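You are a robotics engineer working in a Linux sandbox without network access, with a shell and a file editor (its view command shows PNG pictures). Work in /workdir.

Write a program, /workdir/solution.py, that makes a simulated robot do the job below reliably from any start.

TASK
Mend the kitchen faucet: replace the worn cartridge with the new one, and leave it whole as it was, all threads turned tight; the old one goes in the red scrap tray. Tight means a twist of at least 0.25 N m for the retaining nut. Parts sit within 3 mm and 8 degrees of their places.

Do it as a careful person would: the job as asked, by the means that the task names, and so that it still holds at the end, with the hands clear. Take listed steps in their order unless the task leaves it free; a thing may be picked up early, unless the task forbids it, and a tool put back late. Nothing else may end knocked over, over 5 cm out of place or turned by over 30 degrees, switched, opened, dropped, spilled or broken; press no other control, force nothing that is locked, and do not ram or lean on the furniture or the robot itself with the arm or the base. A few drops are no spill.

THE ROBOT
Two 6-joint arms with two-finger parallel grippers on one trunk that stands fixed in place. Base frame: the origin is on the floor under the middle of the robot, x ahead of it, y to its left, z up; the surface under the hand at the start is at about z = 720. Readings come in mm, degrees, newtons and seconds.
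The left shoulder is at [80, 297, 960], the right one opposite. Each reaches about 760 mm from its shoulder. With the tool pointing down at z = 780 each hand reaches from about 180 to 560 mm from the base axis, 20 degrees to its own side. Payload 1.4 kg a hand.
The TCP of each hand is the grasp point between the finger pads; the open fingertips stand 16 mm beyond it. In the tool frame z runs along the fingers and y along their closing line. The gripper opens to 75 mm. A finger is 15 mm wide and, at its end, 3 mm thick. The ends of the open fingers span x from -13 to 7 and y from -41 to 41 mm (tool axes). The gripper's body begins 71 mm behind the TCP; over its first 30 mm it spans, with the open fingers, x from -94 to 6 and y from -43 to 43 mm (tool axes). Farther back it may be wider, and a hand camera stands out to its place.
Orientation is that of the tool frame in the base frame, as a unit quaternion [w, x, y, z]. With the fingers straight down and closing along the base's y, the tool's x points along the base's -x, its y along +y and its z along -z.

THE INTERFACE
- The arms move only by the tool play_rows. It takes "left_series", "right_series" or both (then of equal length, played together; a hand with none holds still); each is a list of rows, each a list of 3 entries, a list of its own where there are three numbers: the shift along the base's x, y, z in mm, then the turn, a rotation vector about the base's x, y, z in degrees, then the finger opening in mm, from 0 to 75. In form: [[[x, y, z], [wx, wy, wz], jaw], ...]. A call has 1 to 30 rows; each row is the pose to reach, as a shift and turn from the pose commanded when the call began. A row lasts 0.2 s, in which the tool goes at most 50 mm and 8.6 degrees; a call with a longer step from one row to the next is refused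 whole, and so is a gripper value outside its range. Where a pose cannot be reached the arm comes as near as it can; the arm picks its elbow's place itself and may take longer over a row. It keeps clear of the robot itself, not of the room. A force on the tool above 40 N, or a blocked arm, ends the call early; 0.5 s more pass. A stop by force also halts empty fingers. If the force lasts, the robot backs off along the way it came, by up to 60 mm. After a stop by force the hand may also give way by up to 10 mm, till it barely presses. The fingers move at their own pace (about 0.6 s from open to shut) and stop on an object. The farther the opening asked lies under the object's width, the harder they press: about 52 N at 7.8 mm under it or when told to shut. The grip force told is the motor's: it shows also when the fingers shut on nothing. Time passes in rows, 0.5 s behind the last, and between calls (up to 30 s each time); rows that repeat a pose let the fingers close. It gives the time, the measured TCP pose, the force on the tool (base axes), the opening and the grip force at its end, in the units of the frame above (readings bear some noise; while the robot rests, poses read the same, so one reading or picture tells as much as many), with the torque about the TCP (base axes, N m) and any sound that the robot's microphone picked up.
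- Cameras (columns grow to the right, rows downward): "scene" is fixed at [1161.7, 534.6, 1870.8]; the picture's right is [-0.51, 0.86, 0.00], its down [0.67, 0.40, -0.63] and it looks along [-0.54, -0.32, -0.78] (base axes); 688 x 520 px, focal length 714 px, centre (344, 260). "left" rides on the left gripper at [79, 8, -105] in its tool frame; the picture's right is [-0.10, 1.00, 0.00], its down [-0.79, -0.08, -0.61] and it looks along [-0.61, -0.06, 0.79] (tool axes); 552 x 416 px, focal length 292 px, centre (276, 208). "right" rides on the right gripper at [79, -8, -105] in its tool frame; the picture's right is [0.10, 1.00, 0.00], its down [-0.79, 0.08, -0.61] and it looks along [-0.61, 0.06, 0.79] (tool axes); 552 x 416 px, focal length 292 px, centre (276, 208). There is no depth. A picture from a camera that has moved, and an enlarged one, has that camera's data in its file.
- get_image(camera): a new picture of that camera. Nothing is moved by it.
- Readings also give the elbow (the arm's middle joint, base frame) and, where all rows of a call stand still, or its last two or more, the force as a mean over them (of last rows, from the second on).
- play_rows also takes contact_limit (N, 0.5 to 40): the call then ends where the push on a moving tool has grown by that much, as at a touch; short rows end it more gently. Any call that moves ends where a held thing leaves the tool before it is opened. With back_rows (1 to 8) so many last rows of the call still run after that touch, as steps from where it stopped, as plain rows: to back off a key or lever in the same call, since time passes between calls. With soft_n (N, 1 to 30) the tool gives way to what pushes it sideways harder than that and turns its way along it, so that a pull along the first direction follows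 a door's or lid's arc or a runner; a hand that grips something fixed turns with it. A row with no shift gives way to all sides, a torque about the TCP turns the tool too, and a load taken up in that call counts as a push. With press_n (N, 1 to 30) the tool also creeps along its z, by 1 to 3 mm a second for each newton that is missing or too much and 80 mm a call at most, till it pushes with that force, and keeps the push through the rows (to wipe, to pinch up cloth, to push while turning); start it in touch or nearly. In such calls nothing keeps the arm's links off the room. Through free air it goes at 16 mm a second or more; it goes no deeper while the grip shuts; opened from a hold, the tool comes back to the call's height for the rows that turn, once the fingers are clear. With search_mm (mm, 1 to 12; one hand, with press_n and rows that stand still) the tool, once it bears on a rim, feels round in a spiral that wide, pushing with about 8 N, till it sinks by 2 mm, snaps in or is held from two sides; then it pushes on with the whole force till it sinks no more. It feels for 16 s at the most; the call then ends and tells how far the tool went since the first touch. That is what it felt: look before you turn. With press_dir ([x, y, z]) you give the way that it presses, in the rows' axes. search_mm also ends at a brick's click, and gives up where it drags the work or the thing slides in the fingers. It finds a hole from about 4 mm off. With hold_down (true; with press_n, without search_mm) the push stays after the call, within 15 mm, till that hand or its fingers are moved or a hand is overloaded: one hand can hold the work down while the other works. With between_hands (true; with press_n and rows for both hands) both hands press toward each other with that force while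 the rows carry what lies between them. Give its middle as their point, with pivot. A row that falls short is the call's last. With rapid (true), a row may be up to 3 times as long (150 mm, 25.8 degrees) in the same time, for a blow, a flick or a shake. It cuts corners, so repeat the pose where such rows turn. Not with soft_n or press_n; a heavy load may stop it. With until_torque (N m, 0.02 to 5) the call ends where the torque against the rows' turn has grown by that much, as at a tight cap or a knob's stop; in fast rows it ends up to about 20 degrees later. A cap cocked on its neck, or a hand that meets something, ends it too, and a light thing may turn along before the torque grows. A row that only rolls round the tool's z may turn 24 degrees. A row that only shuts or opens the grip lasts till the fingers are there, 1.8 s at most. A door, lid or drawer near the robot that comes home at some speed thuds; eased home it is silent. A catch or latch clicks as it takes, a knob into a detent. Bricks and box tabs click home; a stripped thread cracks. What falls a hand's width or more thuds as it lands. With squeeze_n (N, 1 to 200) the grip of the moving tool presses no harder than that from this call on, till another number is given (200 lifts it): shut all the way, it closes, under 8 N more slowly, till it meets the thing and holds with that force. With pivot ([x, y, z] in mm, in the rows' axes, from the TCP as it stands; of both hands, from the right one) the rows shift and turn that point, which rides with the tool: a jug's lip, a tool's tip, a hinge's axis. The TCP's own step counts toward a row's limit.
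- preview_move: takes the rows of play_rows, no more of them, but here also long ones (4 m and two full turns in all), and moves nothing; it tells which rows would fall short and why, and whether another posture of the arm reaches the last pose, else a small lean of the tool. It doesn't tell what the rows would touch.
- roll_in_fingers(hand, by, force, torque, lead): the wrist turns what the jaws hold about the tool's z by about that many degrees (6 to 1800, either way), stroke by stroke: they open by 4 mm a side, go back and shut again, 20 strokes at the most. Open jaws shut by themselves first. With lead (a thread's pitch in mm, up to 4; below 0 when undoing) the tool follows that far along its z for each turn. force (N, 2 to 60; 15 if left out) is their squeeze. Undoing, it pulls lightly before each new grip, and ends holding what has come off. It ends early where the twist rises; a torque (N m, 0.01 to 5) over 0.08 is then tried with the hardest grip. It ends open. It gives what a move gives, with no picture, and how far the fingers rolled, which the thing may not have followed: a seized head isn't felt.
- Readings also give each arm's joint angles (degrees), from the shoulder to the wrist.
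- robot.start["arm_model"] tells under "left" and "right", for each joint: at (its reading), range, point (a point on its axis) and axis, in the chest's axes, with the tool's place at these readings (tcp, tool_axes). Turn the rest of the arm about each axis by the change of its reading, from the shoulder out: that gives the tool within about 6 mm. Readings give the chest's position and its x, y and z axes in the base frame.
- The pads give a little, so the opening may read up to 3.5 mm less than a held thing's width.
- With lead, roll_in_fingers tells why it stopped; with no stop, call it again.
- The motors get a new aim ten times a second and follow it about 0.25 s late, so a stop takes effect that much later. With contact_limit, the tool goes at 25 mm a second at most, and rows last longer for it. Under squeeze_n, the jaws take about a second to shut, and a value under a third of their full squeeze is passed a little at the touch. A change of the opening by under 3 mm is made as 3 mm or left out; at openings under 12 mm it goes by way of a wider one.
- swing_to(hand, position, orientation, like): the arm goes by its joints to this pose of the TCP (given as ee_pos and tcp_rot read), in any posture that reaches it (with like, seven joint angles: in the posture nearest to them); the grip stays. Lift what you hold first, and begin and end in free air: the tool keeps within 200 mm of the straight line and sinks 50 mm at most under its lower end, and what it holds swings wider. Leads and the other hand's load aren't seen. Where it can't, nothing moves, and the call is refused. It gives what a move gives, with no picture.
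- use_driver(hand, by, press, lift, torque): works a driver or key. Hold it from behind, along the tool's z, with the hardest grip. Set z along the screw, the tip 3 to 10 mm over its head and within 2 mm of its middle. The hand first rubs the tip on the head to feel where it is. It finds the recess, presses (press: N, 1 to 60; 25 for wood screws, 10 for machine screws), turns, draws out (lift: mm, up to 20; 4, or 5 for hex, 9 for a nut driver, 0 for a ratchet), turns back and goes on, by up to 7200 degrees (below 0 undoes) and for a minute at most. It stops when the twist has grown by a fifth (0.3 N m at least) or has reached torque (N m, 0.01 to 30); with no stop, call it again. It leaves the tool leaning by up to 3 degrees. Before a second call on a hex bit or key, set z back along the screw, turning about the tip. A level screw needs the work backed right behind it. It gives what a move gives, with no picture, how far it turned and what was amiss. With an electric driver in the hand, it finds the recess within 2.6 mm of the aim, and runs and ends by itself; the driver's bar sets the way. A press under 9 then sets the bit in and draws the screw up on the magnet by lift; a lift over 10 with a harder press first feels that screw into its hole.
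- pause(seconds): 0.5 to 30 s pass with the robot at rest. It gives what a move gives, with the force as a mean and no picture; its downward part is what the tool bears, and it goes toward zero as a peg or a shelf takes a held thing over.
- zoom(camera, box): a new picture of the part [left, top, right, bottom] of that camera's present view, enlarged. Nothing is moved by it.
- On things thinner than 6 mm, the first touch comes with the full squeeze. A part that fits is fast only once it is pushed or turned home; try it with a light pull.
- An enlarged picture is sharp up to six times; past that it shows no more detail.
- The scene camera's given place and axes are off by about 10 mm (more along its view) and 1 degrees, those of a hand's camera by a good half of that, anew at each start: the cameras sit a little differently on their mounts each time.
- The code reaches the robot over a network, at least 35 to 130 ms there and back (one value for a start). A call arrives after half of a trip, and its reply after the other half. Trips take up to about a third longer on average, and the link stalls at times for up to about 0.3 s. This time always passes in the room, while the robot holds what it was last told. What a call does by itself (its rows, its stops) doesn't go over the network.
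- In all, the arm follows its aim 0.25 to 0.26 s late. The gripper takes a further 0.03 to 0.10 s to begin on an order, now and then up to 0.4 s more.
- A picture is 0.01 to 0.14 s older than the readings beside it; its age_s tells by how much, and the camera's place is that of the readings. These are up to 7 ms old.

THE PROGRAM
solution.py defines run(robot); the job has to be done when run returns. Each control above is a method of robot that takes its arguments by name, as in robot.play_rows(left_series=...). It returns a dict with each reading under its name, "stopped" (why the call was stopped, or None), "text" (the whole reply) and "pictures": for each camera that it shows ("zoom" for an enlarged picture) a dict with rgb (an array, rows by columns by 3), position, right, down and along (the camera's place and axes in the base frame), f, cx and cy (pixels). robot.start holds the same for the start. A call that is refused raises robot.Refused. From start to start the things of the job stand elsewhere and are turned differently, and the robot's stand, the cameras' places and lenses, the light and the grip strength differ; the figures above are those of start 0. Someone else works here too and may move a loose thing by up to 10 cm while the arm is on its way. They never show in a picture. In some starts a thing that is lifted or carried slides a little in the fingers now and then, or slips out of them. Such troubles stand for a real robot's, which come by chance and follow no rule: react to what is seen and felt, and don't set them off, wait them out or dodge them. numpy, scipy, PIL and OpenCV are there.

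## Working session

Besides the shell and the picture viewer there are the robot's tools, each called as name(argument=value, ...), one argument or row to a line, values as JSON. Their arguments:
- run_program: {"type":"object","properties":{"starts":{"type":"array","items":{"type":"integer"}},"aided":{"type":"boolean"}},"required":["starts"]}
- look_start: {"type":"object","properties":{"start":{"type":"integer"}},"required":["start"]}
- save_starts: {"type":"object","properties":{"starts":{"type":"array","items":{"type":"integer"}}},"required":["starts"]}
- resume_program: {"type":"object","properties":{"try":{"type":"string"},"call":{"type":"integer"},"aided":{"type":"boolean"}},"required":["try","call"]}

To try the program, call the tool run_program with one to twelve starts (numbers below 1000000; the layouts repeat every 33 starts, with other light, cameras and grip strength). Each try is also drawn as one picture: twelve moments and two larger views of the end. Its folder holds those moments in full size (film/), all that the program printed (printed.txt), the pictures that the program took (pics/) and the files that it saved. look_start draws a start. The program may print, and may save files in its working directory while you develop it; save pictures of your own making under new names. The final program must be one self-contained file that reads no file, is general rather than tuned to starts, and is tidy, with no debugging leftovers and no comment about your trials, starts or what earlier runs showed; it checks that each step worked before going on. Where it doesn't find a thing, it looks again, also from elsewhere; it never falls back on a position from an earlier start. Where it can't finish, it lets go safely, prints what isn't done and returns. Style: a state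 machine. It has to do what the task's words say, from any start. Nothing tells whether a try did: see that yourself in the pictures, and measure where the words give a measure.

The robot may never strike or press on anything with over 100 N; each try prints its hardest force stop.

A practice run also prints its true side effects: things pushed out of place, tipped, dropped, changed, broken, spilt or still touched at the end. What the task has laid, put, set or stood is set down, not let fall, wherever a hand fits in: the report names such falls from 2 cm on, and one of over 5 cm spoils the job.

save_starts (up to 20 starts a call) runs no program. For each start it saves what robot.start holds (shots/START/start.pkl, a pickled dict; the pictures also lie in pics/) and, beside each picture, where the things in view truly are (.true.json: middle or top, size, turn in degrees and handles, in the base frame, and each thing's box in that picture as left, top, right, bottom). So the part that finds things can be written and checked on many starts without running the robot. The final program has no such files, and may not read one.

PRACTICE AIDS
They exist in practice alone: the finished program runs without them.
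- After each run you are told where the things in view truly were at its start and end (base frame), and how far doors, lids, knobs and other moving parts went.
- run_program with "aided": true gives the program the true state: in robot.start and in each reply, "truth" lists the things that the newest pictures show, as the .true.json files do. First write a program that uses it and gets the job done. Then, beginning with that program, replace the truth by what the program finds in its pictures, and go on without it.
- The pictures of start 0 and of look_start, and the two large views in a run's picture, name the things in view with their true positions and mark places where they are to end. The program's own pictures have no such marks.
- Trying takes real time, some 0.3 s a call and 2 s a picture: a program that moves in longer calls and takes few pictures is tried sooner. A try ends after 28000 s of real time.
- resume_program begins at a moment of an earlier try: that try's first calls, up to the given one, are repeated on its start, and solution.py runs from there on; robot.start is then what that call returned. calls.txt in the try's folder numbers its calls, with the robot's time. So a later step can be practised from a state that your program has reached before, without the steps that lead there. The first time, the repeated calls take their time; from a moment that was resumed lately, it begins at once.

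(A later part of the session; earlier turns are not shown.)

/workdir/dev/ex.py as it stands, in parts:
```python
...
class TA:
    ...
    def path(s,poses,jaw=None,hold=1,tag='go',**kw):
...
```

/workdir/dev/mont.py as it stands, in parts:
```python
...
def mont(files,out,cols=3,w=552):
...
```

run_program(
  starts=[32,200,203,206,207,213,215,217,221,224,227,229],
)

```text
start 32: the program ran to its end; ended at 1043 s after 544 calls; force stops 0; side effects: none; picture: runs/045_start32/film.png
truly, at the start (base frame, mm): new cartridge middle [557.0, 79.0, 760.0], turned 128.0 degrees; dome cover middle [430.0, 170.0, 817.0], turned 180.0 degrees; lever handle middle [430.0, 206.0, 857.0], turned -180.0 degrees; red scrap tray top [280.0, 20.0, 724.0], turned 177.0 degrees; scrap tray middle [280.0, 20.0, 737.0], turned 177.0 degrees; faucet leaflet middle [506.0, -191.0, 853.0], turned 175.0 degrees; short edge trim middle [657.0, 175.0, 740.0], turned -90.0 degrees
truly, at the end (base frame, mm): dome cover middle [430.0, 170.0, 817.0], turned -180.0 degrees; lever handle middle [431.0, 206.0, 857.0], turned 179.0 degrees; worn cartridge middle [283.0, 22.0, 764.0], turned 141.0 degrees; red scrap tray top [280.0, 20.0, 724.0], turned 177.0 degrees; scrap tray middle [280.0, 20.0, 737.0], turned 177.0 degrees; short edge trim middle [657.0, 175.0, 740.0], turned -90.0 degrees; faucet leaflet middle [506.0, -191.0, 853.0], turned 175.0 degrees; long edge trim middle [709.0, 175.0, 740.0], turned -90.0 degrees
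The faucet is mended, and the worn cartridge is in the scrap tray.

start 200: the program ran to its end; ended at 993 s after 535 calls; force stops 0; side effects: none; picture: runs/045_start200/film.png
truly, at the start (base frame, mm): new cartridge middle [654.0, 59.0, 760.0], turned -60.0 degrees; dome cover middle [530.0, 170.0, 817.0], turned 180.0 degrees; lever handle middle [530.0, 206.0, 857.0], turned -180.0 degrees; red scrap tray top [380.0, 20.0, 724.0], turned 177.0 degrees; scrap tray middle [380.0, 20.0, 737.0], turned 177.0 degrees; faucet leaflet middle [627.0, -189.0, 853.0], turned 176.0 degrees
truly, at the end (base frame, mm): dome cover middle [530.0, 170.0, 817.0], turned 180.0 degrees; lever handle middle [531.0, 207.0, 857.0], turned 178.0 degrees; worn cartridge middle [382.0, 21.0, 764.0], turned 140.0 degrees; red scrap tray top [380.0, 20.0, 724.0], turned 177.0 degrees; scrap tray middle [380.0, 20.0, 737.0], turned 177.0 degrees; short edge trim middle [757.0, 175.0, 740.0], turned -90.0 degrees; long edge trim middle [809.0, 175.0, 740.0], turned -90.0 degrees; faucet leaflet middle [627.0, -189.0, 853.0], turned 176.0 degrees
The faucet is mended, and the worn cartridge is in the scrap tray.

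start 203: the program ran to its end; ended at 984 s after 510 calls; force stops 0; side effects: none; picture: runs/045_start203/film.png
truly, at the start (base frame, mm): new cartridge middle [512.0, 29.0, 760.0], turned 135.0 degrees; dome cover middle [430.0, 120.0, 817.0], turned 180.0 degrees; lever handle middle [430.0, 156.0, 857.0], turned 180.0 degrees; red scrap tray top [280.0, -30.0, 724.0], turned 177.0 degrees; scrap tray middle [280.0, -30.0, 737.0], turned 177.0 degrees; faucet leaflet middle [596.0, -275.0, 853.0], turned 167.0 degrees; short edge trim middle [657.0, 125.0, 740.0], turned -90.0 degrees
truly, at the end (base frame, mm): dome cover middle [430.0, 120.0, 817.0], turned -179.0 degrees; lever handle middle [432.0, 156.0, 857.0], turned 178.0 degrees; worn cartridge middle [281.0, -27.0, 764.0], turned 149.0 degrees; red scrap tray top [280.0, -30.0, 724.0], turned 177.0 degrees; scrap tray middle [280.0, -30.0, 737.0], turned 177.0 degrees; short edge trim middle [657.0, 125.0, 740.0], turned -90.0 degrees; long edge trim middle [709.0, 125.0, 740.0], turned -90.0 degrees
The faucet is mended, and the worn cartridge is in the scrap tray.

start 206: the program ran to its end; ended at 1159 s after 634 calls; force stops 0; side effects: none; picture: runs/045_start206/film.png
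truly, at the start (base frame, mm): new cartridge middle [491.0, -35.0, 760.0], turned 146.0 degrees; dome cover middle [530.0, 120.0, 817.0], turned 180.0 degrees; lever handle middle [530.0, 156.0, 857.0], turned 180.0 degrees; red scrap tray top [380.0, -30.0, 724.0], turned 177.0 degrees; scrap tray middle [380.0, -30.0, 737.0], turned 177.0 degrees; faucet leaflet middle [560.0, -206.0, 853.0], turned -179.0 degrees
truly, at the end (base frame, mm): dome cover middle [530.0, 120.0, 817.0], turned 178.0 degrees; lever handle middle [532.0, 157.0, 857.0], turned 176.0 degrees; worn cartridge middle [385.0, -29.0, 764.0], turned 151.0 degrees; red scrap tray top [380.0, -30.0, 724.0], turned 177.0 degrees; scrap tray middle [380.0, -30.0, 737.0], turned 177.0 degrees; short edge trim middle [757.0, 125.0, 740.0], turned -90.0 degrees; faucet leaflet middle [560.0, -206.0, 853.0], turned -179.0 degrees; long edge trim middle [809.0, 125.0, 740.0], turned -90.0 degrees
The faucet is mended, and the worn cartridge is in the scrap tray.

start 207: the program ran to its end; ended at 977 s after 523 calls; force stops 0; side effects: none; picture: runs/045_start207/film.png
truly, at the start (base frame, mm): new cartridge middle [510.0, -19.0, 760.0], turned -135.0 degrees; dome cover middle [430.0, 120.0, 817.0], turned 180.0 degrees; lever handle middle [430.0, 156.0, 857.0], turned 180.0 degrees; red scrap tray top [280.0, -30.0, 724.0], turned 177.0 degrees; scrap tray middle [280.0, -30.0, 737.0], turned 177.0 degrees; faucet leaflet middle [589.0, -223.0, 853.0], turned -173.0 degrees; short edge trim middle [657.0, 125.0, 740.0], turned -90.0 degrees; long edge trim middle [709.0, 125.0, 740.0], turned -90.0 degrees
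truly, at the end (base frame, mm): dome cover middle [430.0, 120.0, 817.0], turned -179.0 degrees; lever handle middle [430.0, 156.0, 857.0], turned 179.0 degrees; worn cartridge middle [280.0, -29.0, 764.0], turned 149.0 degrees; red scrap tray top [280.0, -30.0, 724.0], turned 177.0 degrees; scrap tray middle [280.0, -30.0, 737.0], turned 177.0 degrees; short edge trim middle [657.0, 125.0, 740.0], turned -90.0 degrees; long edge trim middle [709.0, 125.0, 740.0], turned -90.0 degrees
The faucet is mended, and the worn cartridge is in the scrap tray.

start 213: the program ran to its end; ended at 932 s after 504 calls; force stops 0; side effects: none; picture: runs/045_start213/film.png
truly, at the start (base frame, mm): new cartridge middle [591.0, 15.0, 760.0], turned 176.0 degrees; dome cover middle [480.0, 120.0, 817.0], turned 180.0 degrees; lever handle middle [480.0, 156.0, 857.0], turned 180.0 degrees; red scrap tray top [330.0, -30.0, 724.0], turned 177.0 degrees; scrap tray middle [330.0, -30.0, 737.0], turned 177.0 degrees; faucet leaflet middle [568.0, -260.0, 853.0], turned 178.0 degrees
truly, at the end (base frame, mm): dome cover middle [480.0, 120.0, 817.0], turned 180.0 degrees; lever handle middle [482.0, 156.0, 857.0], turned 177.0 degrees; worn cartridge middle [331.0, -30.0, 764.0], turned 130.0 degrees; red scrap tray top [330.0, -30.0, 724.0], turned 177.0 degrees; scrap tray middle [330.0, -30.0, 737.0], turned 177.0 degrees; short edge trim middle [707.0, 125.0, 740.0], turned -90.0 degrees; long edge trim middle [759.0, 125.0, 740.0], turned -90.0 degrees; faucet leaflet middle [568.0, -260.0, 853.0], turned 178.0 degrees
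The faucet is mended, and the worn cartridge is in the scrap tray.

start 215: the program ran to its end; ended at 969 s after 510 calls; force stops 0; side effects: none; picture: runs/045_start215/film.png
truly, at the start (base frame, mm): new cartridge middle [330.0, 268.0, 760.0], turned 98.0 degrees; dome cover middle [430.0, 170.0, 817.0], turned 180.0 degrees; lever handle middle [430.0, 206.0, 857.0], turned 180.0 degrees; red scrap tray top [280.0, 20.0, 724.0], turned 177.0 degrees; scrap tray middle [280.0, 20.0, 737.0], turned 177.0 degrees; faucet leaflet middle [500.0, -167.0, 853.0], turned -180.0 degrees
truly, at the end (base frame, mm): dome cover middle [430.0, 170.0, 817.0], turned -180.0 degrees; lever handle middle [430.0, 206.0, 857.0], turned -179.0 degrees; worn cartridge middle [279.0, 20.0, 764.0], turned 140.0 degrees; red scrap tray top [280.0, 20.0, 724.0], turned 177.0 degrees; scrap tray middle [280.0, 20.0, 737.0], turned 177.0 degrees; short edge trim middle [657.0, 175.0, 740.0], turned -90.0 degrees; long edge trim middle [709.0, 175.0, 740.0], turned -90.0 degrees; faucet leaflet middle [500.0, -167.0, 853.0], turned -180.0 degrees; tee spacer middle [765.0, 165.0, 745.0], turned 180.0 degrees; tee spacer middle [765.0, 220.0, 745.0], turned 180.0 degrees
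The faucet is mended, and the worn cartridge is in the scrap tray.

start 217: the program ran to its end; ended at 987 s after 532 calls; force stops 0; side effects: none; picture: runs/045_start217/film.png
truly, at the start (base frame, mm): new cartridge middle [619.0, 76.0, 760.0], turned 112.0 degrees; dome cover middle [480.0, 120.0, 817.0], turned 180.0 degrees; lever handle middle [480.0, 156.0, 857.0], turned 180.0 degrees; red scrap tray top [527.0, -38.0, 724.0], turned 94.0 degrees; scrap tray middle [527.0, -38.0, 737.0], turned 94.0 degrees; faucet leaflet middle [604.0, -245.0, 853.0], turned -178.0 degrees
truly, at the end (base frame, mm): dome cover middle [480.0, 120.0, 817.0], turned 180.0 degrees; lever handle middle [482.0, 156.0, 857.0], turned 178.0 degrees; worn cartridge middle [530.0, -36.0, 764.0], turned 171.0 degrees; red scrap tray top [527.0, -38.0, 724.0], turned 94.0 degrees; scrap tray middle [527.0, -38.0, 737.0], turned 94.0 degrees; short edge trim middle [707.0, 125.0, 740.0], turned -90.0 degrees; long edge trim middle [759.0, 125.0, 740.0], turned -90.0 degrees
The faucet is mended, and the worn cartridge is in the scrap tray.

start 221: the program ran to its end; ended at 1095 s after 578 calls; force stops 0; side effects: none; picture: runs/045_start221/film.png
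truly, at the start (base frame, mm): new cartridge middle [725.0, -8.0, 760.0], turned -83.0 degrees; dome cover middle [530.0, 170.0, 817.0], turned 180.0 degrees; lever handle middle [530.0, 206.0, 857.0], turned 180.0 degrees; red scrap tray top [496.0, 43.0, 724.0], turned 90.0 degrees; scrap tray middle [496.0, 43.0, 737.0], turned 90.0 degrees
truly, at the end (base frame, mm): dome cover middle [530.0, 170.0, 817.0], turned -179.0 degrees; lever handle middle [530.0, 206.0, 857.0], turned 178.0 degrees; worn cartridge middle [500.0, 42.0, 764.0], turned 171.0 degrees; red scrap tray top [496.0, 43.0, 724.0], turned 90.0 degrees; scrap tray middle [496.0, 43.0, 737.0], turned 90.0 degrees; short edge trim middle [757.0, 175.0, 740.0], turned -90.0 degrees; long edge trim middle [809.0, 175.0, 740.0], turned -90.0 degrees
The faucet is mended, and the worn cartridge is in the scrap tray.

start 224: the program ran to its end; ended at 974 s after 520 calls; force stops 0; side effects: none; picture: runs/045_start224/film.png
truly, at the start (base frame, mm): new cartridge middle [607.0, 112.0, 760.0], turned -106.0 degrees; dome cover middle [430.0, 170.0, 817.0], turned 180.0 degrees; lever handle middle [430.0, 206.0, 857.0], turned -180.0 degrees; red scrap tray top [280.0, 20.0, 724.0], turned 177.0 degrees; scrap tray middle [280.0, 20.0, 737.0], turned 177.0 degrees; faucet leaflet middle [519.0, -157.0, 853.0], turned 179.0 degrees; short edge trim middle [657.0, 175.0, 740.0], turned -90.0 degrees
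truly, at the end (base frame, mm): dome cover middle [430.0, 170.0, 817.0], turned -179.0 degrees; lever handle middle [431.0, 206.0, 857.0], turned 179.0 degrees; worn cartridge middle [282.0, 22.0, 764.0], turned 130.0 degrees; red scrap tray top [280.0, 20.0, 724.0], turned 177.0 degrees; scrap tray middle [280.0, 20.0, 737.0], turned 177.0 degrees; short edge trim middle [657.0, 175.0, 740.0], turned -90.0 degrees; long edge trim middle [709.0, 175.0, 740.0], turned -90.0 degrees; faucet leaflet middle [519.0, -157.0, 853.0], turned 179.0 degrees; tee spacer middle [765.0, 165.0, 745.0], turned 180.0 degrees; tee spacer middle [765.0, 220.0, 745.0], turned -180.0 degrees; tee spacer middle [765.0, 275.0, 745.0], turned 180.0 degrees
The faucet is mended, and the worn cartridge is in the scrap tray.

start 227: the program ran to its end; ended at 996 s after 529 calls; force stops 0; side effects: none; picture: runs/045_start227/film.png
truly, at the start (base frame, mm): new cartridge middle [462.0, -63.0, 760.0], turned 133.0 degrees; dome cover middle [480.0, 70.0, 817.0], turned 180.0 degrees; lever handle middle [480.0, 106.0, 857.0], turned 180.0 degrees; red scrap tray top [330.0, -80.0, 724.0], turned 177.0 degrees; scrap tray middle [330.0, -80.0, 737.0], turned 177.0 degrees
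truly, at the end (base frame, mm): dome cover middle [480.0, 70.0, 817.0], turned -179.0 degrees; lever handle middle [481.0, 106.0, 857.0], turned 179.0 degrees; worn cartridge middle [334.0, -81.0, 764.0], turned 149.0 degrees; red scrap tray top [330.0, -80.0, 724.0], turned 177.0 degrees; scrap tray middle [330.0, -80.0, 737.0], turned 177.0 degrees; short edge trim middle [707.0, 75.0, 740.0], turned -90.0 degrees; long edge trim middle [759.0, 75.0, 740.0], turned -90.0 degrees
The faucet is mended, and the worn cartridge is in the scrap tray.

start 229: the program ran to its end; ended at 1041 s after 528 calls; force stops 0; side effects: none; picture: runs/045_start229/film.png
truly, at the start (base frame, mm): new cartridge middle [628.0, 68.0, 760.0], turned -120.0 degrees; dome cover middle [480.0, 220.0, 817.0], turned 180.0 degrees; lever handle middle [480.0, 256.0, 857.0], turned 180.0 degrees; red scrap tray top [330.0, 70.0, 724.0], turned 177.0 degrees; scrap tray middle [330.0, 70.0, 737.0], turned 177.0 degrees; faucet leaflet middle [546.0, -129.0, 853.0], turned 175.0 degrees
truly, at the end (base frame, mm): dome cover middle [480.0, 220.0, 817.0], turned -179.0 degrees; lever handle middle [482.0, 257.0, 857.0], turned 178.0 degrees; worn cartridge middle [331.0, 73.0, 764.0], turned 120.0 degrees; red scrap tray top [330.0, 70.0, 724.0], turned 177.0 degrees; scrap tray middle [330.0, 70.0, 737.0], turned 177.0 degrees; short edge trim middle [707.0, 225.0, 740.0], turned -90.0 degrees; long edge trim middle [759.0, 225.0, 740.0], turned -90.0 degrees; faucet leaflet middle [546.0, -129.0, 853.0], turned 175.0 degrees
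The faucet is mended, and the worn cartridge is in the scrap tray.
```

```bash
cd /workdir; ls runs/045_start206; ls runs/045_start206/pics | wc -l; sed -n 1,6p runs/045_start206/calls.txt; cat runs/045_start206/printed.txt; awk '{$1=$2=$3=""; print}' runs/045_start*/calls.txt | sort | uniq -c | sort -rn | head; ls runs/045_start206/pics | sed -n 10,16p; cat dev/raw.py; cat runs/045_start206/pics/$(ls runs/045_start206/pics | grep json | sed -n 60p)
```

```text
calls.txt
film
film.png
pics
printed.txt
solution.py
256
1 3.7 s play_rows
2 5.7 s play_rows
3 6.8 s pause
4 6.8 s get_image
5 9.6 s play_rows
6 10.7 s pause
The faucet is mended, and the worn cartridge is in the scrap tray.
   3839    play_rows
   1304    pause
   1098    zoom
    206    get_image
008_zoom.png
012_zoom.json
012_zoom.png
016_zoom.json
016_zoom.png
020_zoom.json
020_zoom.png
"""raw.py run start first last [cols width]: montage of a try's saved pictures by file number."""
import sys,glob,os,cv2; sys.path.insert(0,'/workdir/dev'); from mont import mont
d=glob.glob('/workdir/runs/%03d_start%s'%(int(sys.argv[1]),sys.argv[2]))[0]; a,b=int(sys.argv[3]),int(sys.argv[4]); cols,w=(int(x) for x in (sys.argv[5:7] or (5,380)))
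fs=sorted(glob.glob(d+'/pics/*.png'),key=lambda f:int(os.path.basename(f).split('_')[0]))
ims=[]
for i,f in list(enumerate(fs))[a:b or None]:
    im=cv2.imread(f); cv2.putText(im,'%d %s'%(i,os.path.basename(f)),(5,22),0,.7,(0,255,255),2); ims.append(im)
print(len(fs)); mont(ims,'/workdir/tmp/m.png',cols,w)
{"position": [315.5, 50.2, 907.8], "right": [0.7866, 0.6174, 0.0102], "down": [0.3662, -0.4797, 0.7974], "along": [0.4972, -0.6235, -0.6034], "f": 506.5, "cx": 274.3, "cy": 218.4, "age_s": 0.035}
```

View /workdir/runs/045_start206/film.png

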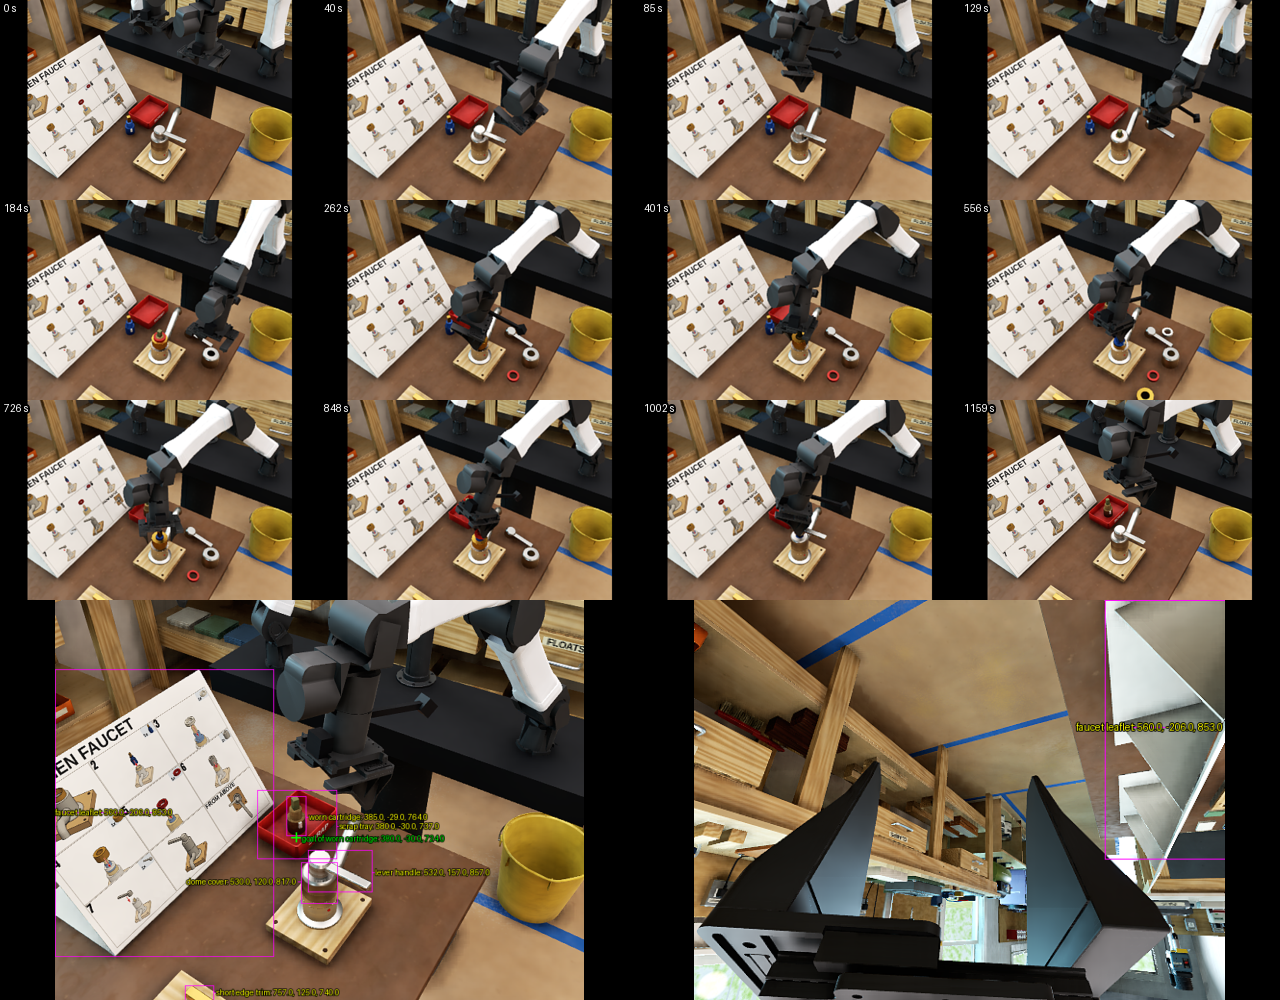

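```bash
cd /workdir; for s in 32 200 203 206 207 213 215 217 221 224 227 229; do d=runs/045_start$s; echo "$s: whole pictures at calls $(grep get_image $d/calls.txt | awk '{printf $1" "}') | zooms $(grep -c zoom $d/calls.txt)"; done; ls runs/045_start206/pics | grep png | tr '\n' ' ' | sed 's/_zoom.png//g'
```

```text
32: whole pictures at calls 4 29 32 35 38 41 44 51 54 73 98 123 211 214 232 244 431 436 544  | zooms 97
200: whole pictures at calls 4 29 32 35 38 41 44 51 54 73 97 122 206 229 241 286 535  | zooms 91
203: whole pictures at calls 4 29 32 35 38 41 44 51 54 74 99 123 212 236 248 510  | zooms 87
206: whole pictures at calls 4 28 31 34 37 40 43 50 53 72 97 122 226 252 264 579 634  | zooms 108
207: whole pictures at calls 4 29 32 35 38 41 44 51 54 73 98 124 212 236 248 523  | zooms 86
213: whole pictures at calls 4 29 32 35 38 41 44 51 54 73 98 121 205 228 240 504  | zooms 86
215: whole pictures at calls 4 29 32 35 38 41 44 51 54 73 97 121 207 231 243 510  | zooms 89
217: whole pictures at calls 4 28 31 34 37 40 43 50 53 72 97 122 208 232 244 339 344 532  | zooms 91
221: whole pictures at calls 4 28 31 34 37 40 43 50 53 73 97 121 129 132 218 242 254 300 303 324 578  | zooms 97
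224: whole pictures at calls 4 29 32 35 38 41 44 51 54 74 100 125 211 235 247 520  | zooms 87
227: whole pictures at calls 4 28 31 34 37 40 43 50 53 74 98 121 225 249 261 529  | zooms 87
229: whole pictures at calls 4 29 32 35 38 41 44 51 54 73 98 122 206 231 243 487 492 528  | zooms 92
000_left.png 000_right.png 000_scene.png 005_left.png 008 012 016 020 024 028 032 036_left.png 039_left.png 043_left.png 046_left.png 050_left.png 053_left.png 056 058 062_left.png 065_left.png 068 071 075 079 086 090_left.png 092 100 104 107 116 119_left.png 122 130 133 137 145 148_left.png 150 158 161 165 261 264_left.png 266 274 277 280 289 292_left.png 294 301 305_left.png 307 310 313 319 323 326 333 336 340 348 351 355 361 364 369 372 375 382 385 390 395 401 404 407 414 417 423 427 497 500 503 508 511 518 523 528 531 534 539 542 548 553 556 559 566 570 573 581 584 588 593 597 602 606 611 615 619 623 627 632 635_left.png 637 644 647 650 657 660 666 672 676 680 683 688 691_left.png 
```

```bash
cd /workdir; cat > dev/ep.py <<'E'
"""ep.py run cols width start:first:last ...: montage of a final try's pictures by call number."""
import sys,glob,os,cv2; sys.path.insert(0,'/workdir/dev'); from mont import mont
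ims=[]
for spec in sys.argv[4:]:
    s,a,b=spec.split(':'); d='/workdir/runs/%03d_start%s'%(int(sys.argv[1]),s)
    calls=[int(l.split()[0]) for l in open(d+'/calls.txt') if l.split()[-1] in('zoom','get_image')]
    fs=sorted([f for f in glob.glob(d+'/pics/*.png') if '/000_' not in f],key=lambda f:int(os.path.basename(f).split('_')[0]))
    assert len(fs)==len(calls),(len(fs),len(calls))
    for n,f in zip(calls,fs):
        if int(a)<=n<=int(b):
            im=cv2.imread(f); cv2.putText(im,'%s #%d'%(s,n),(5,28),0,1,(0,255,255),2); ims.append(im)
mont(ims,'/workdir/tmp/m.png',int(sys.argv[2]),int(sys.argv[3]))
E
python dev/ep.py 45 7 275 32:203:222 32:418:445 200:272:300; cp tmp/m.png tmp/m1.png; python dev/ep.py 45 7 275 206:505:634; cp tmp/m.png tmp/m2.png;  python dev/ep.py 45 7 275 217:325:352 221:115:140 221:266:335 229:474:500; cp tmp/m.png tmp/m3.png
```

```text
(no output)
```

View /workdir/tmp/m1.png

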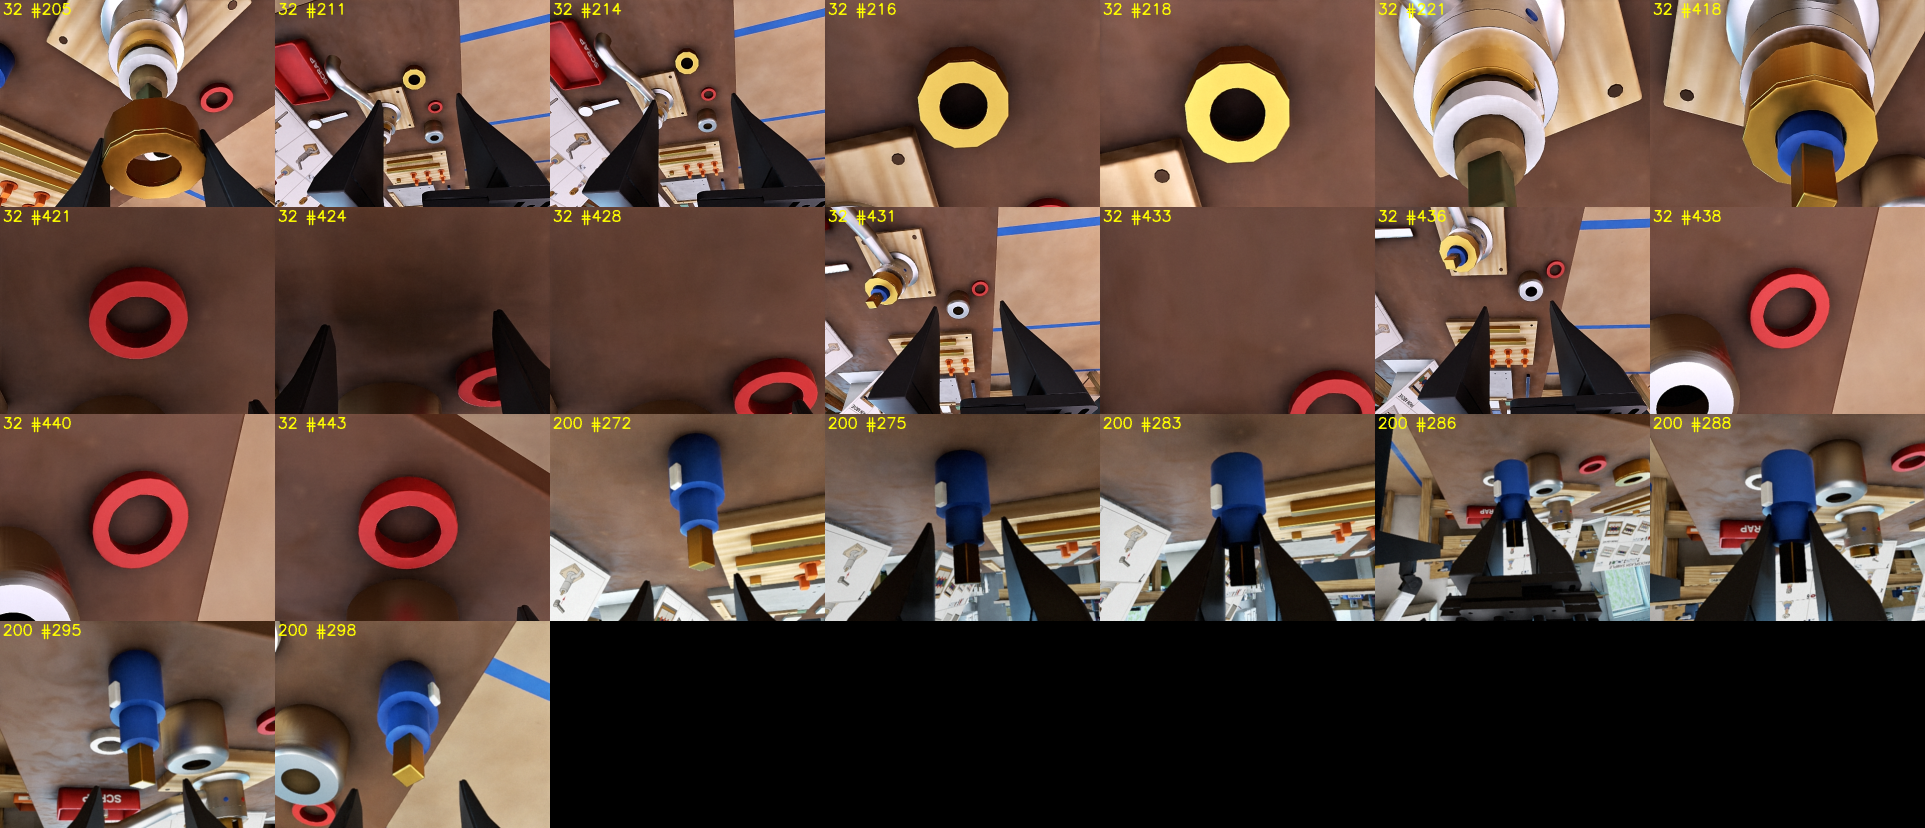

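View /workdir/tmp/m2.png

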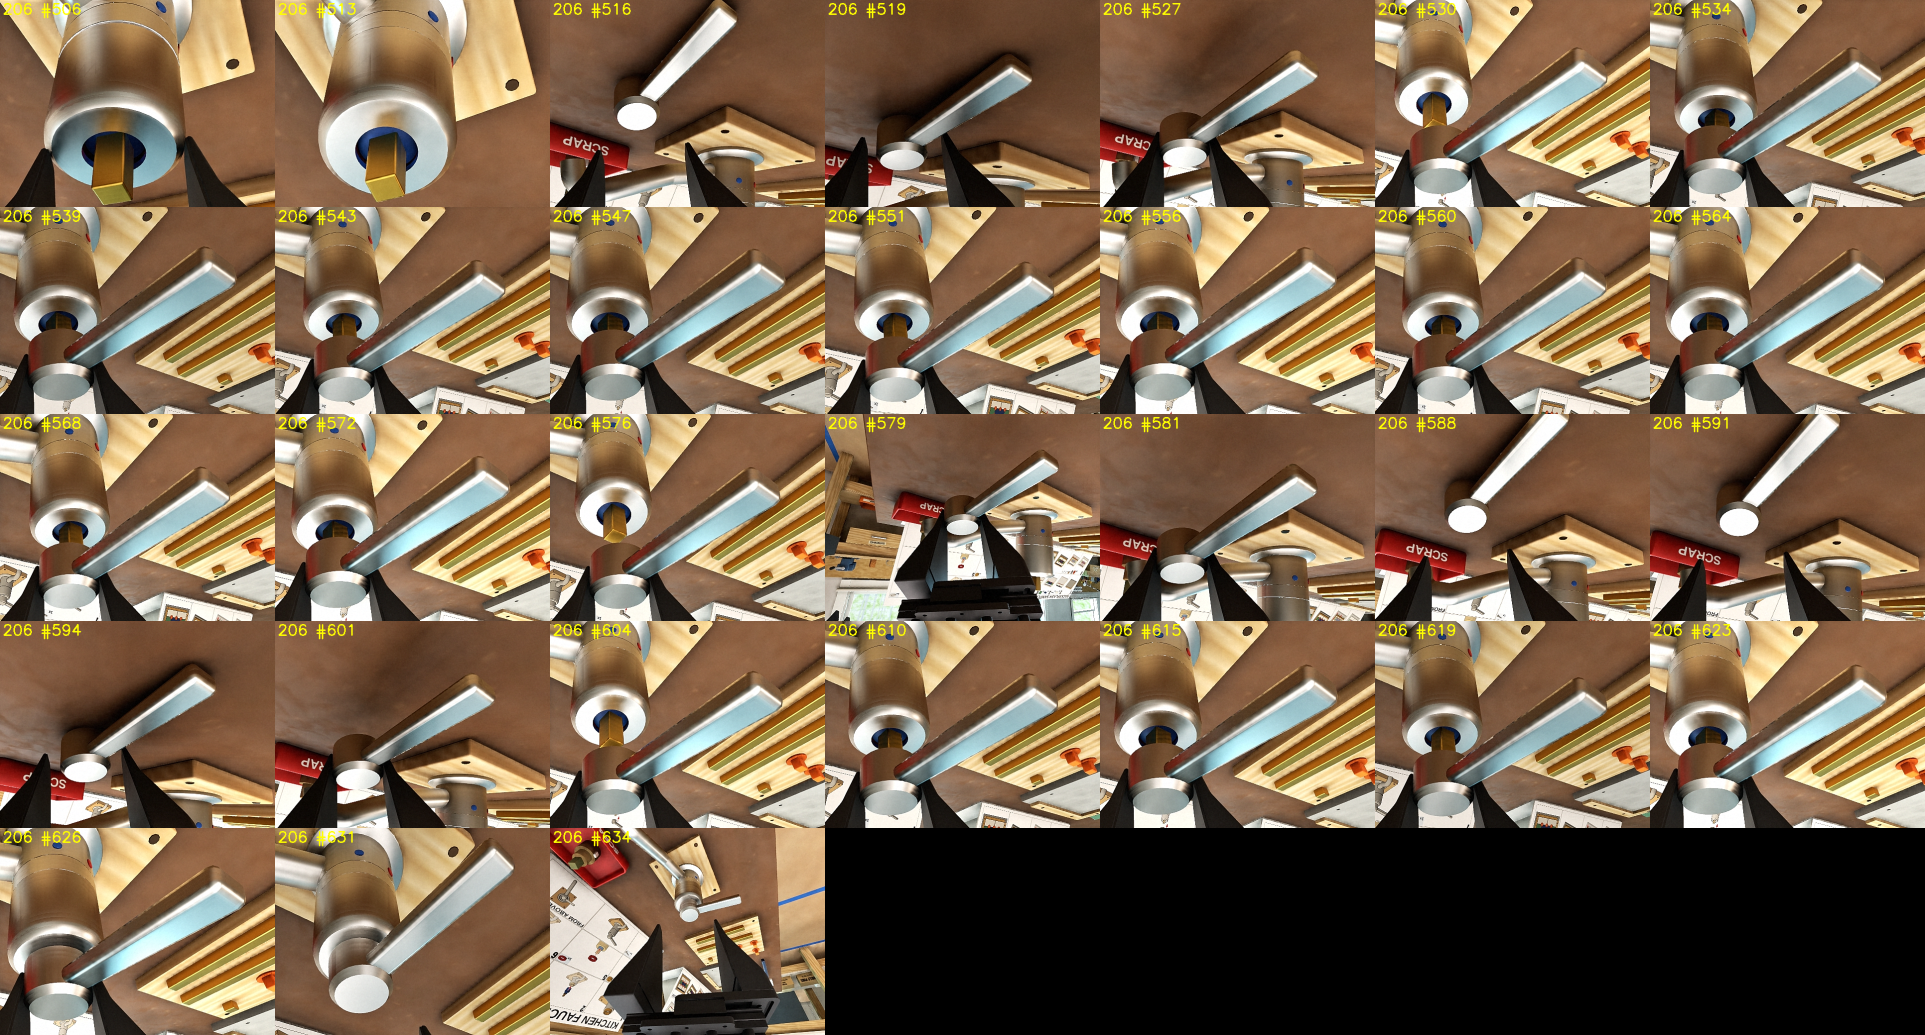

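View /workdir/tmp/m3.png

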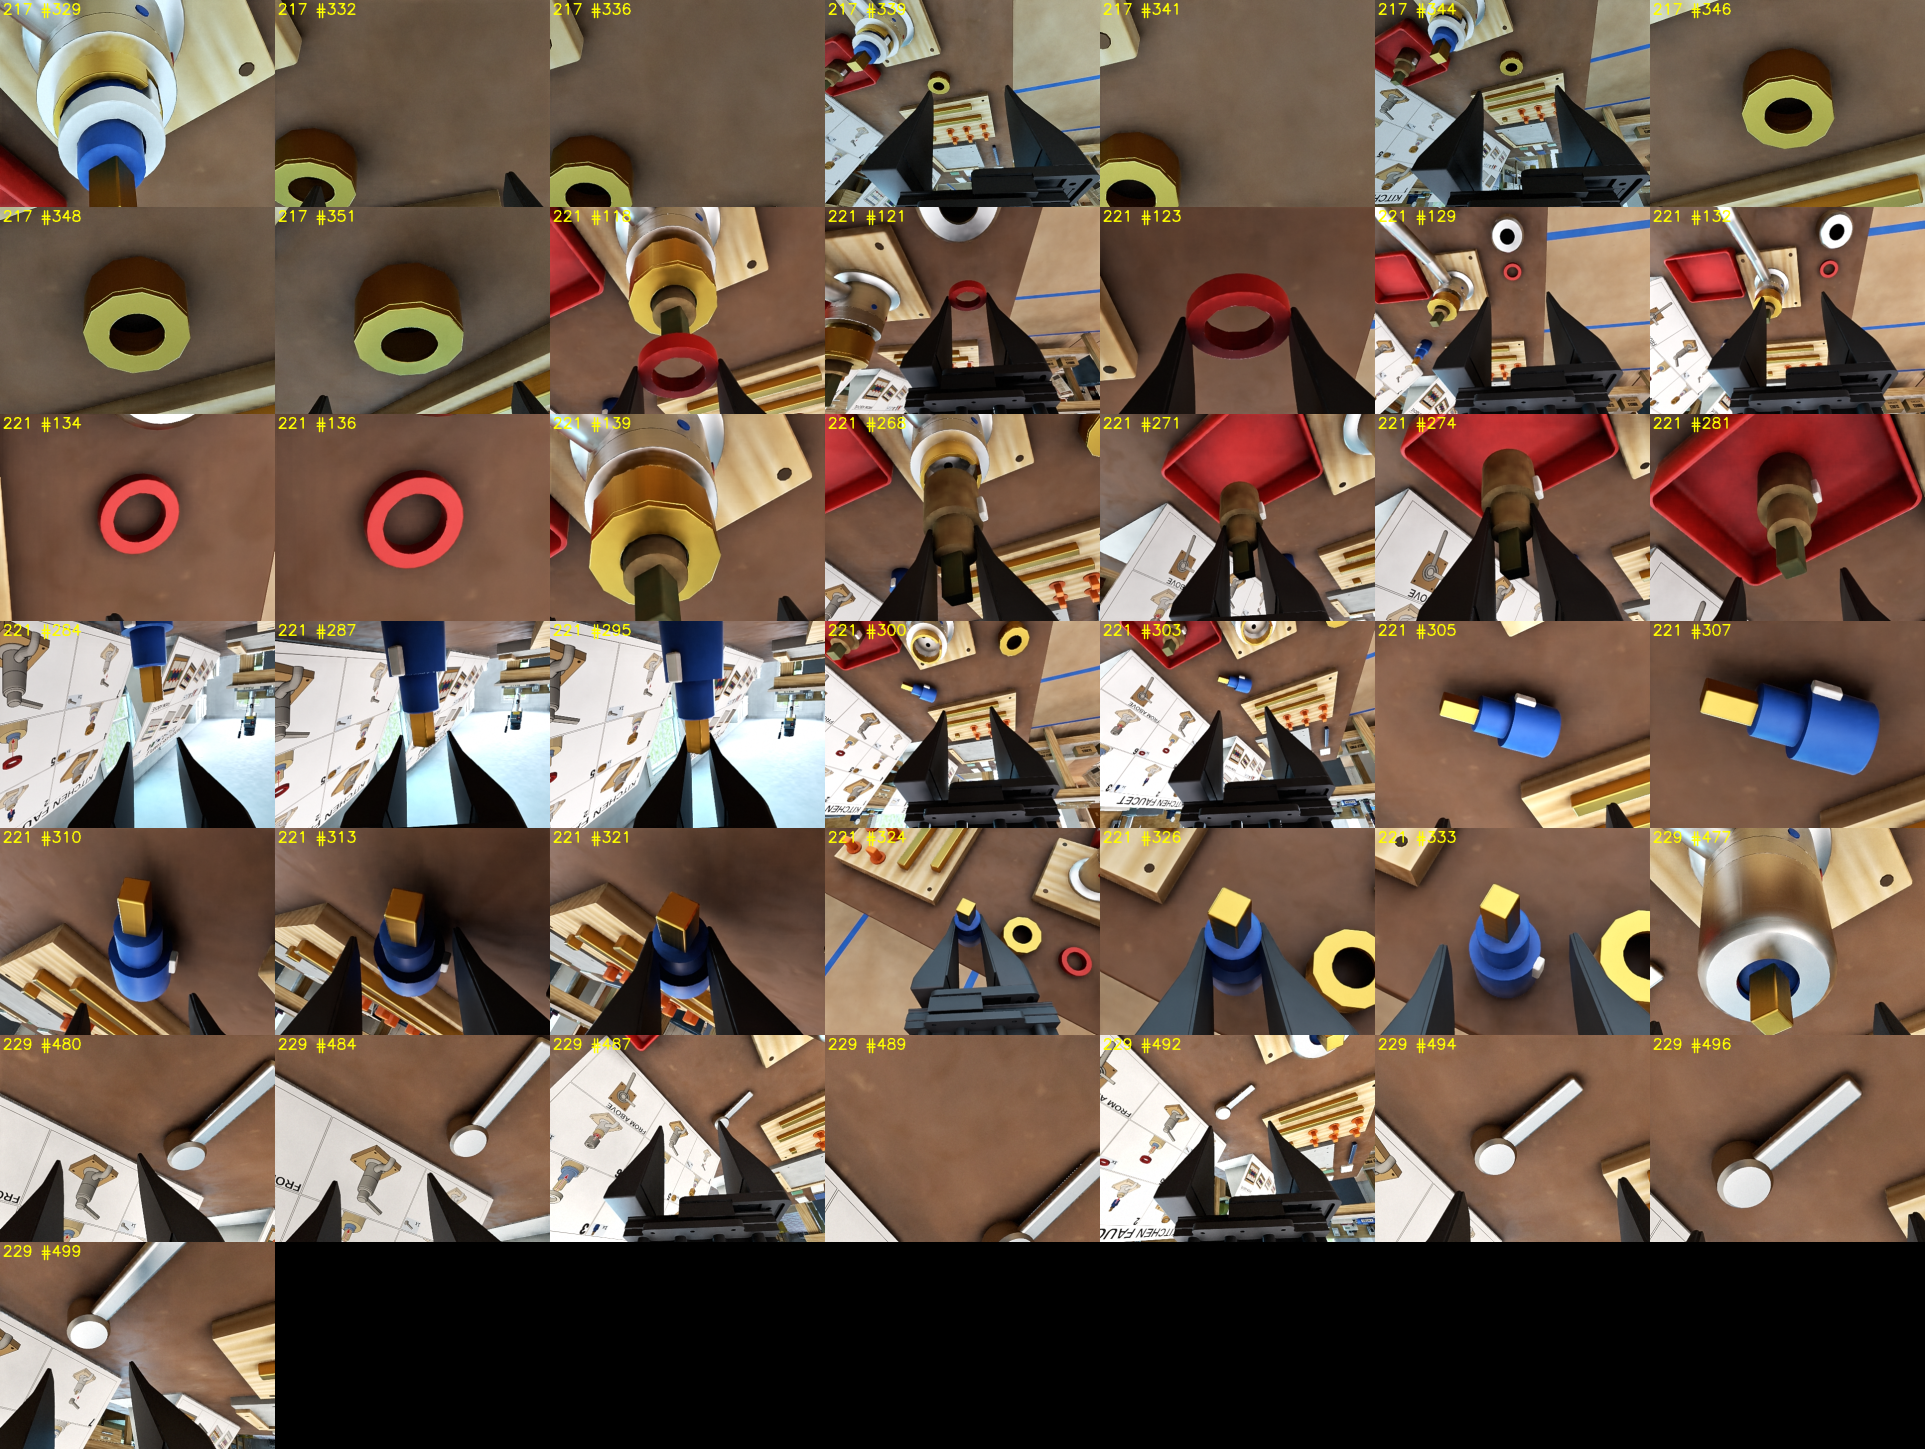

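```bash
cd /workdir; ls; wc -l solution.py; md5sum solution.py; cat dev/ep.py; ls -d */ | head -50
```

```text
dev
pics
runs
shots
solution.py
src
start0
tmp
1908 solution.py
dabdf6ac4113bd0e34aea1d011ecc4c9  solution.py
"""ep.py run cols width start:first:last ...: montage of a final try's pictures by call number."""
import sys,glob,os,cv2; sys.path.insert(0,'/workdir/dev'); from mont import mont
ims=[]
for spec in sys.argv[4:]:
    s,a,b=spec.split(':'); d='/workdir/runs/%03d_start%s'%(int(sys.argv[1]),s)
    calls=[int(l.split()[0]) for l in open(d+'/calls.txt') if l.split()[-1] in('zoom','get_image')]
    fs=sorted([f for f in glob.glob(d+'/pics/*.png') if '/000_' not in f],key=lambda f:int(os.path.basename(f).split('_')[0]))
    assert len(fs)==len(calls),(len(fs),len(calls))
    for n,f in zip(calls,fs):
        if int(a)<=n<=int(b):
            im=cv2.imread(f); cv2.putText(im,'%s #%d'%(s,n),(5,28),0,1,(0,255,255),2); ims.append(im)
mont(ims,'/workdir/tmp/m.png',int(sys.argv[2]),int(sys.argv[3]))
dev/
pics/
runs/
shots/
src/
start0/
tmp/
```

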